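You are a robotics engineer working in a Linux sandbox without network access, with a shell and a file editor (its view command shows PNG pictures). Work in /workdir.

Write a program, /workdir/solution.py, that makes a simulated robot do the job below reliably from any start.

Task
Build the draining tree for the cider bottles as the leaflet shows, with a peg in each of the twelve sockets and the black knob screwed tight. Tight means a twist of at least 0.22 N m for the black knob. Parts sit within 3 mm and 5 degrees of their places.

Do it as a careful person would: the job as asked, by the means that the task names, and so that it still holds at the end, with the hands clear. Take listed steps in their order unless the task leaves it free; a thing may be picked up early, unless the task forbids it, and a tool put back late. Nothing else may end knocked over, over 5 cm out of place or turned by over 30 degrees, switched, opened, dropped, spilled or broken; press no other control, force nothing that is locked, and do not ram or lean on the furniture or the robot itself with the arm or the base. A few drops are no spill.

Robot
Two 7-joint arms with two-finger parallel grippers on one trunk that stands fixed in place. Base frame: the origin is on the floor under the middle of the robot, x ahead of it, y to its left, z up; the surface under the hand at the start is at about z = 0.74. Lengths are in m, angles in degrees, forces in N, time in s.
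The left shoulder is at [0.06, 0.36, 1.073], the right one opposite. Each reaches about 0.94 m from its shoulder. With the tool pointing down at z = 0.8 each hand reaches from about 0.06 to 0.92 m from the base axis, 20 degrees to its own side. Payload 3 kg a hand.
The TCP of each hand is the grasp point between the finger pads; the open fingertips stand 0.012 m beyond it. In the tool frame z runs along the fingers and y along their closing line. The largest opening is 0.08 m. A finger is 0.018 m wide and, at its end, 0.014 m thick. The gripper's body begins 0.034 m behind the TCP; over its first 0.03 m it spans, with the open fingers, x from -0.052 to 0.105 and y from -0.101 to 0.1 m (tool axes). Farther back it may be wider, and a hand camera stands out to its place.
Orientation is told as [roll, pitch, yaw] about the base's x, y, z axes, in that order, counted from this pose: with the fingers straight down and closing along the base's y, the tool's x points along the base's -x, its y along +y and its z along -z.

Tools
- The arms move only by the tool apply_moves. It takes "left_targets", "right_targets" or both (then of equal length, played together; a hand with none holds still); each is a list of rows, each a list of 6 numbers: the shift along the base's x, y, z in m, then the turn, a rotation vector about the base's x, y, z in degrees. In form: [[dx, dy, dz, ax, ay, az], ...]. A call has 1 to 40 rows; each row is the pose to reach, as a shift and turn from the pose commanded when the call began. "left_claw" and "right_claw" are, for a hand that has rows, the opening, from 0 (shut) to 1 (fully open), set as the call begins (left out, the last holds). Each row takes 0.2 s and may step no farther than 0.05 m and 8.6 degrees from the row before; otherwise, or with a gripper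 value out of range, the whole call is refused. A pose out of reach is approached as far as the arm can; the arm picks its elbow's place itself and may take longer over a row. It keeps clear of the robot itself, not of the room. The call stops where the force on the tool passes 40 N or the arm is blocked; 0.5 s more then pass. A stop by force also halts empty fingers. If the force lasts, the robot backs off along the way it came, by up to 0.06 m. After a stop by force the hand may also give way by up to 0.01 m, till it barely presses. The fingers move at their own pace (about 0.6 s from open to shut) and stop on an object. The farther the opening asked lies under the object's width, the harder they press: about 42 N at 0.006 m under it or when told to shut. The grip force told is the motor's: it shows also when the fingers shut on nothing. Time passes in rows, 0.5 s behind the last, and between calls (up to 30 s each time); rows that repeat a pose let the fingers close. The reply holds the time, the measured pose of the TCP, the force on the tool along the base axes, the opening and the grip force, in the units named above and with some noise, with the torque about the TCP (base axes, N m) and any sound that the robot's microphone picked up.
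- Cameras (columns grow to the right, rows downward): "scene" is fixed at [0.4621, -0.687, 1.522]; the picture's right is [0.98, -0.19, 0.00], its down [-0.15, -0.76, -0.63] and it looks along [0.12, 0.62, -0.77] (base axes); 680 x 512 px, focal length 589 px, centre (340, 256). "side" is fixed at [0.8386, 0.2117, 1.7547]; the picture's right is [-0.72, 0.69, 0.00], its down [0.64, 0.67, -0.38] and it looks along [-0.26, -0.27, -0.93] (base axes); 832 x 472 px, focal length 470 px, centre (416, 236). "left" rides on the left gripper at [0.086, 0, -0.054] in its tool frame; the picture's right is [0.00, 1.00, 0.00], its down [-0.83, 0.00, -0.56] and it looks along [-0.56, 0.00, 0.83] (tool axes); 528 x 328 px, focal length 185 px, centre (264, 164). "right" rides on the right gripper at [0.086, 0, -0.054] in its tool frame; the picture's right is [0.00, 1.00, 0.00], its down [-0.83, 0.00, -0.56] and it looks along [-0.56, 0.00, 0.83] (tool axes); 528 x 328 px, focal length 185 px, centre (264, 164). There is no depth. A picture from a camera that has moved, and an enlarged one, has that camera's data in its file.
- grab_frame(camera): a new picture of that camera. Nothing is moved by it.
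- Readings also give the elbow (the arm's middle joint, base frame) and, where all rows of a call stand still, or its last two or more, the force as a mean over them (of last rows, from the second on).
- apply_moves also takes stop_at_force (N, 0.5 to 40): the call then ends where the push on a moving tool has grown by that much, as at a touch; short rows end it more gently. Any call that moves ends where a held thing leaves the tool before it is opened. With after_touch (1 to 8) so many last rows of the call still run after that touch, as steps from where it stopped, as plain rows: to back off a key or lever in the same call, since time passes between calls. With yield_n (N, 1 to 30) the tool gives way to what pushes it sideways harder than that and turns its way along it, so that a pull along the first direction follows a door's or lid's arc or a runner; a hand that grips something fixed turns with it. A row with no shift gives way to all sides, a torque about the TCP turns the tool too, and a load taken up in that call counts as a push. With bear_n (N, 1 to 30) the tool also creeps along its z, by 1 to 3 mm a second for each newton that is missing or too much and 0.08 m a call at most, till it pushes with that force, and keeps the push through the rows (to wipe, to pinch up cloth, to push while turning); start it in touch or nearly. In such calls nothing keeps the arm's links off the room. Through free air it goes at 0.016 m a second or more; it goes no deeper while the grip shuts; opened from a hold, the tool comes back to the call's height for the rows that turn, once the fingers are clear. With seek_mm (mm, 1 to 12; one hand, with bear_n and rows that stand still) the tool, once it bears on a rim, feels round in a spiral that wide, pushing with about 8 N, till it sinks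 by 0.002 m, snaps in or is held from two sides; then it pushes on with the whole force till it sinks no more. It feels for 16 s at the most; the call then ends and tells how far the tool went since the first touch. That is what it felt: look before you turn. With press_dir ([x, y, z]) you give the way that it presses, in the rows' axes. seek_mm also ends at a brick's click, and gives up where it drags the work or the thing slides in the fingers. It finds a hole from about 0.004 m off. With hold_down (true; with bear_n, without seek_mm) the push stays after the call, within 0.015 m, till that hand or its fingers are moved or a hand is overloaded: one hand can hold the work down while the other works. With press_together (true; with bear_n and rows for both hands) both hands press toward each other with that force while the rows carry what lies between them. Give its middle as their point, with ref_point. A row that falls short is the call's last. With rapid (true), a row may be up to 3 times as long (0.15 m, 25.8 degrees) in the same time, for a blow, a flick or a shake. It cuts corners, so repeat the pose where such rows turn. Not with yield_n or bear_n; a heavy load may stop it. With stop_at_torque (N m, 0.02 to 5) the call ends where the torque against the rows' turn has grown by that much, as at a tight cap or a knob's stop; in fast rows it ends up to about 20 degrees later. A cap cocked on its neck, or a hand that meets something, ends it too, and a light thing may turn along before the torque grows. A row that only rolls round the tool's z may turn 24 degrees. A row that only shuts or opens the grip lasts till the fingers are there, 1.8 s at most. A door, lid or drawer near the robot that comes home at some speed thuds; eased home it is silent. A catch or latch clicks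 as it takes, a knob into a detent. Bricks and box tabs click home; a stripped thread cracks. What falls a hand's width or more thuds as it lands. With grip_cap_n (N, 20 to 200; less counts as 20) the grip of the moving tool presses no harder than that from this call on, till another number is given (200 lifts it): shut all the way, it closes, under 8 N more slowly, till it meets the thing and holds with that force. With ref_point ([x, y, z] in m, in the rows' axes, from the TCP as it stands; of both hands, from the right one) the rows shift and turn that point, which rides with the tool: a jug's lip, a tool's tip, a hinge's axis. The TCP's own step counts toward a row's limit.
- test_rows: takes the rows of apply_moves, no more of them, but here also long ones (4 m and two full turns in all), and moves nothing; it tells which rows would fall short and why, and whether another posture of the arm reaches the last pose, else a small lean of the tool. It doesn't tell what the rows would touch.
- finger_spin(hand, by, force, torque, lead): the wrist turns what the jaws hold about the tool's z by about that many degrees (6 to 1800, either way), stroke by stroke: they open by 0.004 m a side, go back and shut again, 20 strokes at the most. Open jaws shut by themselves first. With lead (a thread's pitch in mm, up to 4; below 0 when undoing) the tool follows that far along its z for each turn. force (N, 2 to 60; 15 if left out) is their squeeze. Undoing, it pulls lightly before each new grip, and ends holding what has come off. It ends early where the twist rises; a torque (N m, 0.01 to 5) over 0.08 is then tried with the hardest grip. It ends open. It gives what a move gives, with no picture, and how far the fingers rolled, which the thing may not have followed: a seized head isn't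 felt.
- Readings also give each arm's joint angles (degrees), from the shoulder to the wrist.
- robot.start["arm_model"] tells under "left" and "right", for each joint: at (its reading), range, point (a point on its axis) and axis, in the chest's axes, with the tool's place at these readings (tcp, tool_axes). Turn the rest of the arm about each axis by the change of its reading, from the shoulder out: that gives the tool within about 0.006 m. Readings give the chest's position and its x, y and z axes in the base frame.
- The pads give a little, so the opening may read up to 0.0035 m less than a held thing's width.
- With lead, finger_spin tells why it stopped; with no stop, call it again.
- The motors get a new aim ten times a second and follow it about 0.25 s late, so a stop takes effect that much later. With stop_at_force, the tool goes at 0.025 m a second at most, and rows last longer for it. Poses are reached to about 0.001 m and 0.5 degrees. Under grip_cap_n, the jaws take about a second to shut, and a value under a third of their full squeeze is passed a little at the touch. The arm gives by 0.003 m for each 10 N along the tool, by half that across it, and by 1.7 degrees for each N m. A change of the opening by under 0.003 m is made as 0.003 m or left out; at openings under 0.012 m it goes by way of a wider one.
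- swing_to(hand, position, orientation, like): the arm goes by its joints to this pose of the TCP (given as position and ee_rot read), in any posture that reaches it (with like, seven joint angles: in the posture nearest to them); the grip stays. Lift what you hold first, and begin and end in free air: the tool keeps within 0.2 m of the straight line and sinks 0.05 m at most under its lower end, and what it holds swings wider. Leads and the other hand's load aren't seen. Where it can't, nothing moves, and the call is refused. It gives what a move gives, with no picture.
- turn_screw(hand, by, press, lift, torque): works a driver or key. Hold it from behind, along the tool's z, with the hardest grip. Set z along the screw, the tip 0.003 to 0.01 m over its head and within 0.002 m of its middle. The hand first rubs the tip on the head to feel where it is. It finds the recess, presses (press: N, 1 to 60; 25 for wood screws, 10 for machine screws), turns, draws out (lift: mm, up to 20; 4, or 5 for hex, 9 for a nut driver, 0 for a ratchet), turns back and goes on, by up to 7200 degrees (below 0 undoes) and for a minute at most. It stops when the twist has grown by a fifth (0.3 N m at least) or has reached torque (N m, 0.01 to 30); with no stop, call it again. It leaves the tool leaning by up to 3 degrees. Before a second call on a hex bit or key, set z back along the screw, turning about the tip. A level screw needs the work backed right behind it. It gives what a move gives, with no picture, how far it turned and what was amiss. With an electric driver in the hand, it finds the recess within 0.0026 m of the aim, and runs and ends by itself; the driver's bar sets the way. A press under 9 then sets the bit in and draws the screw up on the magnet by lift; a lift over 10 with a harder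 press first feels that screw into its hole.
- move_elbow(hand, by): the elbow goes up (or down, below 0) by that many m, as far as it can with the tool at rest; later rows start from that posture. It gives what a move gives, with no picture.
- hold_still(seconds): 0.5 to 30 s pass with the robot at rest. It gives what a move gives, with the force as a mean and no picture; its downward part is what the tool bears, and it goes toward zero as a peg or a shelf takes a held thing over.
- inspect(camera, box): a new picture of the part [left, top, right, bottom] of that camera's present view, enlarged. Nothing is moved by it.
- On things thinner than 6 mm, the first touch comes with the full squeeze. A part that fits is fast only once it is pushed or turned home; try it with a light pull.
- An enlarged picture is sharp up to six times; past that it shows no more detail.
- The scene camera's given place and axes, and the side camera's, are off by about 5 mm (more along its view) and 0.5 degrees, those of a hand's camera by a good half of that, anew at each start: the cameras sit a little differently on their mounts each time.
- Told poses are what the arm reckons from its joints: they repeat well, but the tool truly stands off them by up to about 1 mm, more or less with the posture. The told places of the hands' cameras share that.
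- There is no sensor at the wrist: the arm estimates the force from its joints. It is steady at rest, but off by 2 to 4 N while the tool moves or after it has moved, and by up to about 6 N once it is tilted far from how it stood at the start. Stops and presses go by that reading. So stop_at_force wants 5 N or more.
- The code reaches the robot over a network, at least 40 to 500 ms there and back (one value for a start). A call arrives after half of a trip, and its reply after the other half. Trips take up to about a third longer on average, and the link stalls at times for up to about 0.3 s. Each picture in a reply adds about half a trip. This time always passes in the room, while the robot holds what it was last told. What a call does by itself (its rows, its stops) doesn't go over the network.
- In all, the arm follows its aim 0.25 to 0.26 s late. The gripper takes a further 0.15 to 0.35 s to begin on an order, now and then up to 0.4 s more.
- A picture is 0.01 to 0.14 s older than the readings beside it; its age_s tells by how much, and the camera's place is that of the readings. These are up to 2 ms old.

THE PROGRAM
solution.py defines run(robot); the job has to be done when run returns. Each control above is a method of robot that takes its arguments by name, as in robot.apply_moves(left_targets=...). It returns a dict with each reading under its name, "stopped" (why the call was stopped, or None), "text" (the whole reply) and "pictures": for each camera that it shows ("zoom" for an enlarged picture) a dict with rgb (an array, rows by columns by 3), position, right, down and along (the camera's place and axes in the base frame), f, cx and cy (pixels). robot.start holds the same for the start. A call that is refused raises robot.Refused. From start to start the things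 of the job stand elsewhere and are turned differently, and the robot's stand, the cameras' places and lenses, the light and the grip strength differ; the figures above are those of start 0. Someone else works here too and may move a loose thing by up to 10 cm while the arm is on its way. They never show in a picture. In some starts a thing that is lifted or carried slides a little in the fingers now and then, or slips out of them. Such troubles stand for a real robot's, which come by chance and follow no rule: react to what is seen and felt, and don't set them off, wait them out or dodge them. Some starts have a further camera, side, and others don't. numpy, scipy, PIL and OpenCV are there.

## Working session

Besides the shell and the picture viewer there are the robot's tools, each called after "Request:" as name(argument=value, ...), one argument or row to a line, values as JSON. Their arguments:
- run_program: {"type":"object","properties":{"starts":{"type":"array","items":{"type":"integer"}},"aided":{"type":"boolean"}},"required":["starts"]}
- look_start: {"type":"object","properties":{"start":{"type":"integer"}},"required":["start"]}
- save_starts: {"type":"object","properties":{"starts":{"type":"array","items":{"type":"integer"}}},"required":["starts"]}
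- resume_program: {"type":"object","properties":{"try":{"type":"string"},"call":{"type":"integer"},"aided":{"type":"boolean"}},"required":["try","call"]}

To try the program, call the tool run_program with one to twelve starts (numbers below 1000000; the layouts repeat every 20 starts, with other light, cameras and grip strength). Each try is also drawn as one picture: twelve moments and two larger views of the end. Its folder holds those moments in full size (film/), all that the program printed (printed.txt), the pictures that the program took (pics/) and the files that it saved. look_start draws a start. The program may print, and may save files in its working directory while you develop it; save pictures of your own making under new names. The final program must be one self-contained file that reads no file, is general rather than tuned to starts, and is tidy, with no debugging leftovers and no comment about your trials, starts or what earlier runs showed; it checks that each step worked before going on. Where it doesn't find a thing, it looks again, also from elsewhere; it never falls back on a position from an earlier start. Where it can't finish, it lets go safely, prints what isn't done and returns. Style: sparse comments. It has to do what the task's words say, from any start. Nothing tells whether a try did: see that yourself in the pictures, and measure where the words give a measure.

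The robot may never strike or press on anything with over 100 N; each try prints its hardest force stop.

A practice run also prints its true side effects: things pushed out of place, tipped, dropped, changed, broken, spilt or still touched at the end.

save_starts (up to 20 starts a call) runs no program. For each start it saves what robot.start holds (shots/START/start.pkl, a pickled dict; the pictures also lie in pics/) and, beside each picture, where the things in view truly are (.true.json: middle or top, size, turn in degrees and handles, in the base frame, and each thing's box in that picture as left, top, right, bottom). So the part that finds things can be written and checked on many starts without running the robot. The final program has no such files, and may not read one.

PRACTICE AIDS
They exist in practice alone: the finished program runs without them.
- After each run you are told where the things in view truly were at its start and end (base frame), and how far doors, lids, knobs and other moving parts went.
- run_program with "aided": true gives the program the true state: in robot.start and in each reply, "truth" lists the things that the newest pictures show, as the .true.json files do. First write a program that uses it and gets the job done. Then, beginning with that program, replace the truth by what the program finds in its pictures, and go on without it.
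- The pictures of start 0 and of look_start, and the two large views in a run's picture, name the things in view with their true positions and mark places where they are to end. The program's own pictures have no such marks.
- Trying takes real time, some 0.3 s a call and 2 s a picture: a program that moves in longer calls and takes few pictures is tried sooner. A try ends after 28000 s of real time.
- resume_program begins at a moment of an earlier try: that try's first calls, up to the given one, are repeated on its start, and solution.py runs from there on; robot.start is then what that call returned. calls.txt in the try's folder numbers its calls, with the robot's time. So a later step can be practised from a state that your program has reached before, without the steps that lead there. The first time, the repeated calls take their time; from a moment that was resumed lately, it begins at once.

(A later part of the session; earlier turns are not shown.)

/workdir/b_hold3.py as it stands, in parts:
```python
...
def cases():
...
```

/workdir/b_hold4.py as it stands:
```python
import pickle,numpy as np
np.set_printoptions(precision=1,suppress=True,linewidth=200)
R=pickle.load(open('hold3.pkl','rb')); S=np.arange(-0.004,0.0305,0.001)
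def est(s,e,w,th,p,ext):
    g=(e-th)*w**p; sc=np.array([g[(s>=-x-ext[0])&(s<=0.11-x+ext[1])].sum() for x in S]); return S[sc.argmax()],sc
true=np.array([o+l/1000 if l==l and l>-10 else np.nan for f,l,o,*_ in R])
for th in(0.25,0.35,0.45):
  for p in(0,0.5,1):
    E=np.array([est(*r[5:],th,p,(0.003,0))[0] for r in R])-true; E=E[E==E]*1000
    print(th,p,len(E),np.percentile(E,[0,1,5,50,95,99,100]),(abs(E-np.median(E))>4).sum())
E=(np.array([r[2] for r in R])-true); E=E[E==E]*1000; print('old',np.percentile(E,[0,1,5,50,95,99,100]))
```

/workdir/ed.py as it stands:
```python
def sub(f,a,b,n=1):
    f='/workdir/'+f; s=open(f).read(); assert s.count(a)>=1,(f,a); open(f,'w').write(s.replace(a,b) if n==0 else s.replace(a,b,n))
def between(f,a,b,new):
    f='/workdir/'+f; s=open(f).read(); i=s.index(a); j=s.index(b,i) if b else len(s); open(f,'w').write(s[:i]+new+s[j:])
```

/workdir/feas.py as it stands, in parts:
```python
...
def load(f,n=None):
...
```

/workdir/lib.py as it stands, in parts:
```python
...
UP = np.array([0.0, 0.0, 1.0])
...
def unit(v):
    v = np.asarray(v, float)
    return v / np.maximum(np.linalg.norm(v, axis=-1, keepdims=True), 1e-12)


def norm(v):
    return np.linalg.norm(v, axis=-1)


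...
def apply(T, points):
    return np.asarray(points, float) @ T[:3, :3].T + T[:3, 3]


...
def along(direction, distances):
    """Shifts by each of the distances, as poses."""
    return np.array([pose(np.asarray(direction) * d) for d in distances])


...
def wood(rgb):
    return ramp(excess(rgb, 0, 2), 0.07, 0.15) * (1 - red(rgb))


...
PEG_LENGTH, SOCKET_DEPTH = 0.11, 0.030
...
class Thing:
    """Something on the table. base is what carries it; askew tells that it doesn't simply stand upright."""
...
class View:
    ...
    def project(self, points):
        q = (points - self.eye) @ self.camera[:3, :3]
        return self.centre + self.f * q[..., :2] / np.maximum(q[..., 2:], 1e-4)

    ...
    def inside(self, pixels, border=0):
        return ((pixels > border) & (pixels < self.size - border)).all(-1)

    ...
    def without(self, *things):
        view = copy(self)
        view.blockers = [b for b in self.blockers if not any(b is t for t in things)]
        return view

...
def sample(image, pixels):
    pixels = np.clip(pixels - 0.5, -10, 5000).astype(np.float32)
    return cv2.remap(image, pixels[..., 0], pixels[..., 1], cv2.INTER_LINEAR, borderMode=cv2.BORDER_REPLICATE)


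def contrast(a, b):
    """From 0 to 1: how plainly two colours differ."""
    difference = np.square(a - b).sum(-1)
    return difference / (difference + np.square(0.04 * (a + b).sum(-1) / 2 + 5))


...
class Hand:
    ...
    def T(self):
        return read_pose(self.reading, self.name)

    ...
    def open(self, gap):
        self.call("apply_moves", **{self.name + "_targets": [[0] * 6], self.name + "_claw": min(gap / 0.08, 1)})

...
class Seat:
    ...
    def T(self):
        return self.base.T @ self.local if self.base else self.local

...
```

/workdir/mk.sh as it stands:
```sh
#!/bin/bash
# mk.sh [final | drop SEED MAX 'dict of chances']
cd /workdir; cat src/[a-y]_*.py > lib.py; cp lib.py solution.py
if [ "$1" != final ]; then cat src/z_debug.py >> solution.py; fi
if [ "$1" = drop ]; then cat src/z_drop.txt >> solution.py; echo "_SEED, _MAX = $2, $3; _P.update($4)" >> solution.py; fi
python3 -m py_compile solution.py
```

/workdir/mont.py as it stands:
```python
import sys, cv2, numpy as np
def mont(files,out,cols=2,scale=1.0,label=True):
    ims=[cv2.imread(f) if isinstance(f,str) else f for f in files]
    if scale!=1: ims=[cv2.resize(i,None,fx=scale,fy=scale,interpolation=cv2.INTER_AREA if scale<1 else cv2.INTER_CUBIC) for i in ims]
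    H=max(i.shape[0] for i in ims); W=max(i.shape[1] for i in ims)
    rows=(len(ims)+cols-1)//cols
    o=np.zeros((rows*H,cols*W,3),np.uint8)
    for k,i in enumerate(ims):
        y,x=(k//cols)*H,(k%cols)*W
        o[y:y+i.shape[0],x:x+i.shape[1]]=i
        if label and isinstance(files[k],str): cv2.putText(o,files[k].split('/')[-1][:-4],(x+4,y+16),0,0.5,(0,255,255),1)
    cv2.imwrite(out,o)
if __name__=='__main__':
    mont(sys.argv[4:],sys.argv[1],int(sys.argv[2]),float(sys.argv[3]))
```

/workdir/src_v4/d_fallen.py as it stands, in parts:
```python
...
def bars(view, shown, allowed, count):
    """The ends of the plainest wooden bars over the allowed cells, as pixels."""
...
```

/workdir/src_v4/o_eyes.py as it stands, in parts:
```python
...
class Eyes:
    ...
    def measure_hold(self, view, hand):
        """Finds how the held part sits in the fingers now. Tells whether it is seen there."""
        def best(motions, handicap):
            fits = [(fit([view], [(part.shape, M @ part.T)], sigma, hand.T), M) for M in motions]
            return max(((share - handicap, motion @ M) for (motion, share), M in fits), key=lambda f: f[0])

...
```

```bash
cd /workdir && export OMP_NUM_THREADS=1 OPENBLAS_NUM_THREADS=1 && cat >> b_hold4.py <<'E'
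N=np.array([est(*r[5:],0.25,1,(0.003,0))[0] for r in R]); out=[]
for r,n,t in zip(R,N,true):
    if abs(n-t)>0.004 or (t!=t and abs(n-r[2])>0.004) or abs(r[2]-t)>0.004: print(r[0],'left',r[1],f'old {r[2]*1000:.1f} new {n*1000:.1f} h {r[3]*1000:.0f} lean {r[4]:.0f}'); out.append(r[0].replace('pkl','jpg'))
open('list.txt','w').write(' '.join(out))
E
python3 b_hold4.py | tail -n +11; python3 mont.py v1.png 4 0.75 $(cat list.txt)
```

```text
runs/019_start2/fit016.pkl left 0.8 old -0.6 new 26.0 h 88 lean 120
runs/020_start37/fit022.pkl left nan old 17.8 new 12.0 h 88 lean 180
runs/020_start37/fit024.pkl left -5.1 old -0.4 new -4.0 h 105 lean 179
runs/020_start39/fit076.pkl left 0.2 old 0.1 new -4.0 h 89 lean 150
runs/021_start11/fit018.pkl left 14.0 old 0.0 new 0.0 h 88 lean 180
runs/025_start0/fit035.pkl left 0.4 old 0.5 new -4.0 h 87 lean 105
runs/025_start0/fit039.pkl left nan old 15.0 new 9.0 h 88 lean 180
runs/025_start0/fit041.pkl left -5.4 old -0.2 new -4.0 h 103 lean 179
runs/025_start10/fit104.pkl left 3.6 old 0.0 new -1.0 h 87 lean 180
runs/025_start2/fit025.pkl left 1.5 old -1.1 new 12.0 h 87 lean 150
runs/025_start6/fit033.pkl left nan old 15.0 new 11.0 h 88 lean 180
runs/025_start6/fit035.pkl left 0.5 old -0.1 new -4.0 h 103 lean 179
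runs/025_start7/fit052.pkl left nan old 5.3 new -4.0 h 87 lean 120
runs/025_start7/fit054.pkl left -5.3 old -0.2 new -4.0 h 92 lean 120
runs/025_start7/fit071.pkl left nan old -0.4 new 29.0 h 89 lean 122
runs/025_start7/fit080.pkl left 1.9 old 0.4 new -3.0 h 101 lean 105
runs/025_start7/fit084.pkl left -0.1 old 0.3 new 7.0 h 89 lean 180
runs/026_start47/fit023.pkl left 1.6 old -1.1 new -4.0 h 88 lean 180
runs/026_start47/fit033.pkl left nan old 11.5 new -4.0 h 88 lean 180
runs/026_start47/fit037.pkl left nan old 24.8 new -4.0 h 99 lean 180
runs/026_start47/fit039.pkl left -11.6 old 3.1 new -4.0 h 124 lean 180
runs/026_start52/fit026.pkl left 0.6 old -0.3 new 18.0 h 89 lean 120
runs/026_start53/fit038.pkl left 0.5 old -0.3 new -4.0 h 87 lean 180
runs/026_start53/fit094.pkl left nan old 8.6 new -4.0 h 88 lean 150
runs/026_start53/fit096.pkl left -7.8 old -0.4 new -4.0 h 97 lean 148
```

View /workdir/v1.png

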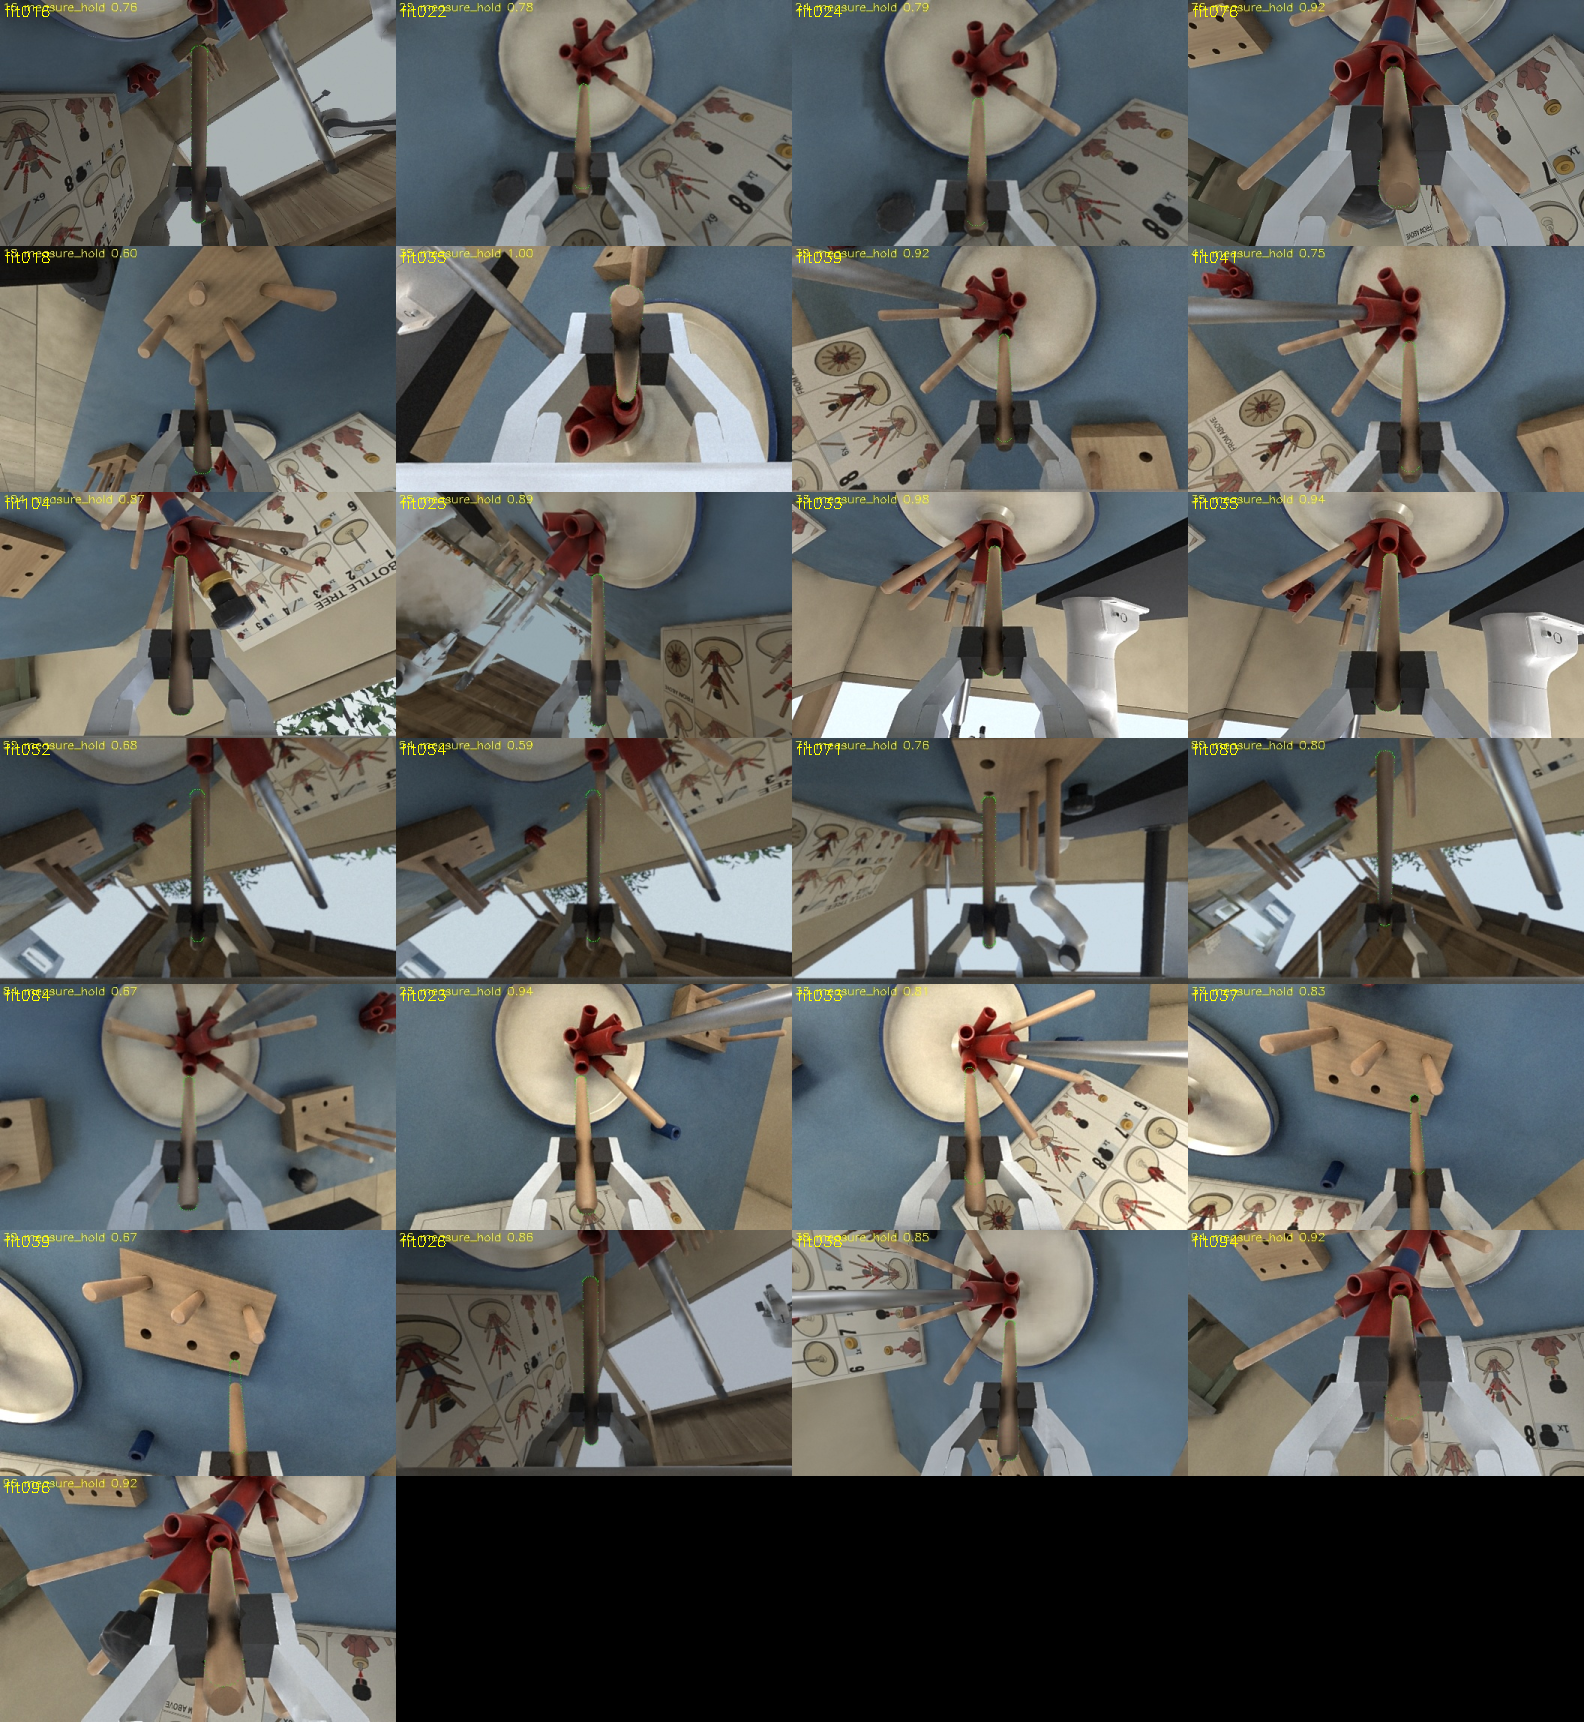

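```bash
cd /workdir && export OMP_NUM_THREADS=1 OPENBLAS_NUM_THREADS=1 && python3 - <<'E'
from ed import *
f='src/d_fallen.py'
between(f,'def bar_vote(','def bars(','''def bar_strength(view, points, across):
    """How much the picture at the points looks like a wooden bar of a peg's width."""
    a, b, c, d = (sample(view.smooth, view.project(points + s * across)) for s in (-0.0075, -0.0025, 0.0025, 0.0075))
    return wood((b + c) / 2) * np.minimum(contrast(a, b), contrast(c, d))


def bar_vote(view, shown, centres, axes):
    """For each centre and axis: how well a bar of a peg's length is borne out."""
    points = centres[:, None] + np.arange(-0.07, 0.071, 0.01)[:, None] * axes[:, None]
    pixels = view.project(points)
    seen = sample(shown, pixels) * view.inside(pixels)
    bar = seen * bar_strength(view, points, unit(np.cross(axes, centres - view.eye))[:, None]) + 0.25 * (1 - seen)
    return bar @ np.pad(np.ones(11), 2, constant_values=-0.7) / 11


def peg_slide(view, T):
    """How far down its axis from T the bar of a peg lies."""
    points = apply(T, np.outer(np.arange(PEG_LENGTH, -0.033, -0.001), UP))
    pixels = view.project(points)
    bar = bar_strength(view, points[None], unit(np.cross(T[:3, 2], T[:3, 3] - view.eye)))[0]
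    evidence = (bar - 0.25) * norm(np.gradient(pixels, axis=0)) * view.inside(pixels)
    return 0.001 * np.convolve(evidence, np.ones(113), "valid").argmax()


''')
f='src/o_eyes.py'
between(f,'        part, sigma = hand.held, [0.0015','        if max(f[0] for f in found) < 0.5:','''        part, sigma = hand.held, [0.0015, 0.0004, 0.0015, 0.3, 1.5, 0.3]
        view = view.without(part)
        found = [best([np.eye(4)], 0)]
        most = peg_slide(view, found[0][1] @ part.T) + 0.001 if part.kind == "peg" else 0.025
        if most > 0.004:
            found.append(best(along(-part.T[:3, 2], np.arange(0.003, most, 0.003)), 0.06))
''')
E
./mk.sh && cat > b_hold5.py <<'E'
from b_hold3 import *
class H: pass
R=[]
for f,left in cases():
    d=load(f); v=d['views'][0]; T0=d['Ts'][0]; old=-(inv(T0)@d['T'])[2,3]
    h=H(); h.T=d['frame']; h.held=Thing('peg',T0); ok=Eyes.measure_hold(None,v,h); D=inv(T0)@h.held.T; new=-D[2,3]
    true=old+left/1000 if left>-10 else np.nan; R.append((new-true)*1000)
    if abs(new-true)>0.003 or abs(new-old)>0.002 or new>0.003: print(f[5:],f'true {true*1000:.1f} old {old*1000:.1f} new {new*1000:.1f} bar {peg_slide(v,T0)*1000:.0f} x {D[0,3]*1000:.1f}',ok)
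R=np.array(R); print(np.nanpercentile(R,[0,1,5,50,95,99,100]))
E
timeout 570 python3 b_hold5.py
```

```text
020_start37/fit022.pkl true nan old 17.8 new 12.1 bar 12 x -1.5 True
020_start37/fit024.pkl true -5.5 old -0.4 new -0.4 bar 0 x 0.1 True
020_start8/fit064.pkl true -0.2 old 2.9 new 0.4 bar 1 x 0.5 True
021_start11/fit018.pkl true 14.0 old 0.0 new -0.0 bar 0 x 0.2 True
025_start0/fit039.pkl true nan old 15.0 new 9.3 bar 10 x -0.3 True
025_start0/fit041.pkl true -5.6 old -0.2 new -0.4 bar 0 x -1.2 True
025_start10/fit104.pkl true 3.6 old 0.0 new 0.1 bar 2 x 0.4 True
025_start12/fit123.pkl true nan old 8.1 new 3.2 bar 7 x -2.8 True
025_start6/fit033.pkl true nan old 15.0 new 6.1 bar 13 x -3.0 True
025_start7/fit052.pkl true nan old 5.3 new 0.2 bar 0 x 0.1 True
025_start7/fit054.pkl true -5.5 old -0.2 new -0.1 bar 0 x 1.5 True
025_start9/fit102.pkl true nan old 13.9 new 13.3 bar 15 x -0.1 True
025_start9/fit109.pkl true nan old 12.9 new 13.0 bar 15 x -0.6 True
026_start47/fit033.pkl true nan old 11.5 new -0.2 bar 0 x -0.3 True
026_start47/fit037.pkl true nan old 24.8 new -0.6 bar 0 x -1.1 True
026_start47/fit039.pkl true nan old 3.1 new -0.1 bar 0 x -1.8 True
026_start47/fit041.pkl true nan old -0.2 new -4.5 bar 0 x 42.5 True
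026_start49/fit066.pkl true nan old 18.1 new 18.1 bar 18 x -2.2 True
026_start53/fit033.pkl true -0.3 old 3.1 new -0.3 bar 1 x 0.6 True
026_start53/fit072.pkl true nan old 13.1 new 13.1 bar 13 x -0.2 True
026_start53/fit094.pkl true nan old 8.6 new -0.2 bar 0 x 0.5 True
026_start53/fit096.pkl true -8.2 old -0.4 new -0.3 bar 0 x 0.0 True
[-14.04  -1.86  -1.28  -0.12   0.84   4.7    7.82]
```

```bash
cd /workdir && export OMP_NUM_THREADS=1 OPENBLAS_NUM_THREADS=1 && python3 - <<'E'
from ed import *
f='src/o_eyes.py'
between(f,'        most = peg_slide','        if max(f[0] for f in found) < 0.5:','''        slides = [peg_slide(view, found[0][1] @ part.T)] if part.kind == "peg" else np.arange(0.003, 0.026, 0.003)
        found.append(best(along(-part.T[:3, 2], slides), 0.05))
''')
E
./mk.sh; timeout 570 python3 b_hold5.py; tail -1 t16.out
```

```text
020_start37/fit022.pkl true nan old 17.8 new 12.1 bar 12 x -1.5 True
020_start37/fit024.pkl true -5.5 old -0.4 new -0.4 bar 0 x 0.1 True
021_start11/fit018.pkl true 14.0 old 0.0 new -0.0 bar 0 x 0.2 True
025_start0/fit039.pkl true nan old 15.0 new 9.3 bar 10 x -0.3 True
025_start0/fit041.pkl true -5.6 old -0.2 new -0.4 bar 0 x -1.2 True
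025_start0/fit105.pkl true 0.6 old -1.1 new 1.7 bar 0 x -1.1 True
025_start10/fit104.pkl true 3.6 old 0.0 new 0.1 bar 2 x 0.4 True
025_start12/fit123.pkl true nan old 8.1 new 5.2 bar 7 x -1.6 True
025_start6/fit033.pkl true nan old 15.0 new 11.7 bar 13 x 0.0 True
025_start7/fit052.pkl true nan old 5.3 new 0.2 bar 0 x 0.1 True
025_start7/fit054.pkl true -5.5 old -0.2 new -0.1 bar 0 x 1.5 True
025_start9/fit102.pkl true nan old 13.9 new 16.4 bar 15 x 1.5 True
025_start9/fit109.pkl true nan old 12.9 new 16.3 bar 15 x 1.1 True
026_start47/fit033.pkl true nan old 11.5 new -0.2 bar 0 x -0.3 True
026_start47/fit037.pkl true nan old 24.8 new -0.6 bar 0 x -1.1 True
026_start47/fit039.pkl true nan old 3.1 new -0.1 bar 0 x -1.8 True
026_start47/fit041.pkl true nan old -0.2 new -4.5 bar 0 x 42.5 True
026_start49/fit066.pkl true nan old 18.1 new 18.1 bar 18 x -2.2 True
026_start53/fit033.pkl true -0.3 old 3.1 new -0.3 bar 1 x 0.6 True
026_start53/fit072.pkl true nan old 13.1 new 13.3 bar 13 x -0.1 True
026_start53/fit094.pkl true nan old 8.6 new -0.2 bar 0 x 0.5 True
026_start53/fit096.pkl true -8.2 old -0.4 new -0.3 bar 0 x 0.0 True
[-14.04  -1.86  -1.24  -0.11   0.92   4.7    7.82]
peg:90:table {0: 14, 'none': 2, 'pinch': 3, 1: 1} [1, 4] 178s
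```

```bash
cd /workdir && for f in $(grep -l 'left the tool\|slipped' runs/0{16,17,18,19,2?}_*/log.txt 2>/dev/null); do grep -q DROP $f && [ $(grep -c 'slipped' $f) -le $(grep -c DROP $f) ] && continue; echo $f; grep -B4 -m1 'left the tool' $f | grep 'settle\|left the tool\|locate' | sed 's/  */ /g; s/the commanded.*\(heard\| p\[\)/\1/' | cut -c1-150; done
```

```text
runs/018_start37/log.txt
[279|171] fit#37 settle hub share 0.86 d[ 0.9 -0. -0. ] r[-0. 0.1 -0.1] at[ 643.9 -311.7 740. ]
[284|174] right apply_moves stopped in row 4 (right hand): the held thing left the tool;  p[ 643.1 -312.3 874.1] gap 0.0
runs/018_start43/log.txt
[133|96] fit#18 settle block share 0.78 d[ 0.5 -0.3 0. ] r[-0.1 -0.1 -0.1] at[398.2 -97.3 740. ]
[140|100] left swing_to stopped (left hand): the held thing left the tool;  p[598. -12.9 886.7] gap 0.0
runs/020_start43/log.txt
[45|32] fit#12 settle hub share 0.87 d[-0.3 -0.2 0. ] r[-0. -0. -0.4] at[542.5 389.5 740. ] L0 truth[ 0.5 -1.5 -0. ] dyaw -0.8
[50|36] left swing_to stopped (left hand): the held thing left the tool;  p[ 586.9 242.6 1006.1] gap 0.0
runs/025_start9/log.txt
[341|230] fit#64 settle washer share 0.95 d[-1.6 0.8 -0. ] r[-0. 0. 0.] at[607.4 -76.4 740. ] L0
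[345|233] left apply_moves stopped in row 6 (left hand): the held thing left the tool;  p[607.4 -76.3 889.1] gap 0.0
runs/026_start53/log.txt
[246|170] fit#47 settle spacer share 1.00 d[ 1.5 -0.2 -0. ] r[-0.2 -0.1 -0. ] at[620.1 452.6 740. ] L0
[250|173] left apply_moves stopped in row 4 (left hand): the held thing left the tool;  p[619.9 452.9 853.9] gap 0.0
```

```bash
cd /workdir && export OMP_NUM_THREADS=1 OPENBLAS_NUM_THREADS=1 && python3 - <<'E'
from ed import *
sub('src/z_drop.txt',"k = int(rng.uniform(0, 0.9) * len(line))","k = int(rng.uniform(0.1, 0.97) * len(line))")
E
./mk.sh drop 3 2 "dict(hub=0.25,spacer=0.35,washer=0.35,knob=0.45,peg=0.12)" && (timeout 560 python3 mock.py 5 6 2>&1 | cut -c1-160 | tail -12) & (sleep 3; cd /workdir;  export OMP_NUM_THREADS=1 OPENBLAS_NUM_THREADS=1; timeout 560 python3 mock.py 7 8 2>&1 | cut -c1-160 | tail -12); wait
```

```text
[84|97] bring: TROUBLE the peg has slipped out of the fingers
[150|167] bring: TROUBLE the spacer has slipped out of the fingers
[221|235] bring: TROUBLE the washer has slipped out of the fingers
  mock: peg lies L90 at [ 429. -262.  745.]
the peg has slipped out of the fingers; trying again
5  hub spacer hub washer knob pegs [6, 6] stagger -0.0 t=531 [531|374] real 82 cpu 82
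  mock: spacer lies L0 at [356. 247. 762.]
the spacer has slipped out of the fingers; trying again
  mock: washer lies L0 at [ 554. -159.  745.]
the washer has slipped out of the fingers; trying again
6  hub spacer hub washer knob pegs [6, 6] stagger -0.3 t=549 [549|399] real 91 cpu 171
the washer has slipped out of the fingers; trying again
no hand can take a washer; trying again
no hand can take a washer; trying again
no hand can take a washer; trying again
no hand can take a washer; trying again
no hand can take a washer; trying again
no hand can take a washer; trying again
Stopped: no washer could be put in. Not done: the washer, the knob, the upper pegs.
7  hub spacer hub pegs [6, 0] stagger -0.1 t=279 [279|278] real 162 cpu 159
  mock: peg lies L90 at [463. 243. 745.]
the peg has slipped out of the fingers; trying again
8  hub spacer hub washer knob pegs [6, 6] stagger -0.1 t=533 [533|375] real 81 cpu 240
```

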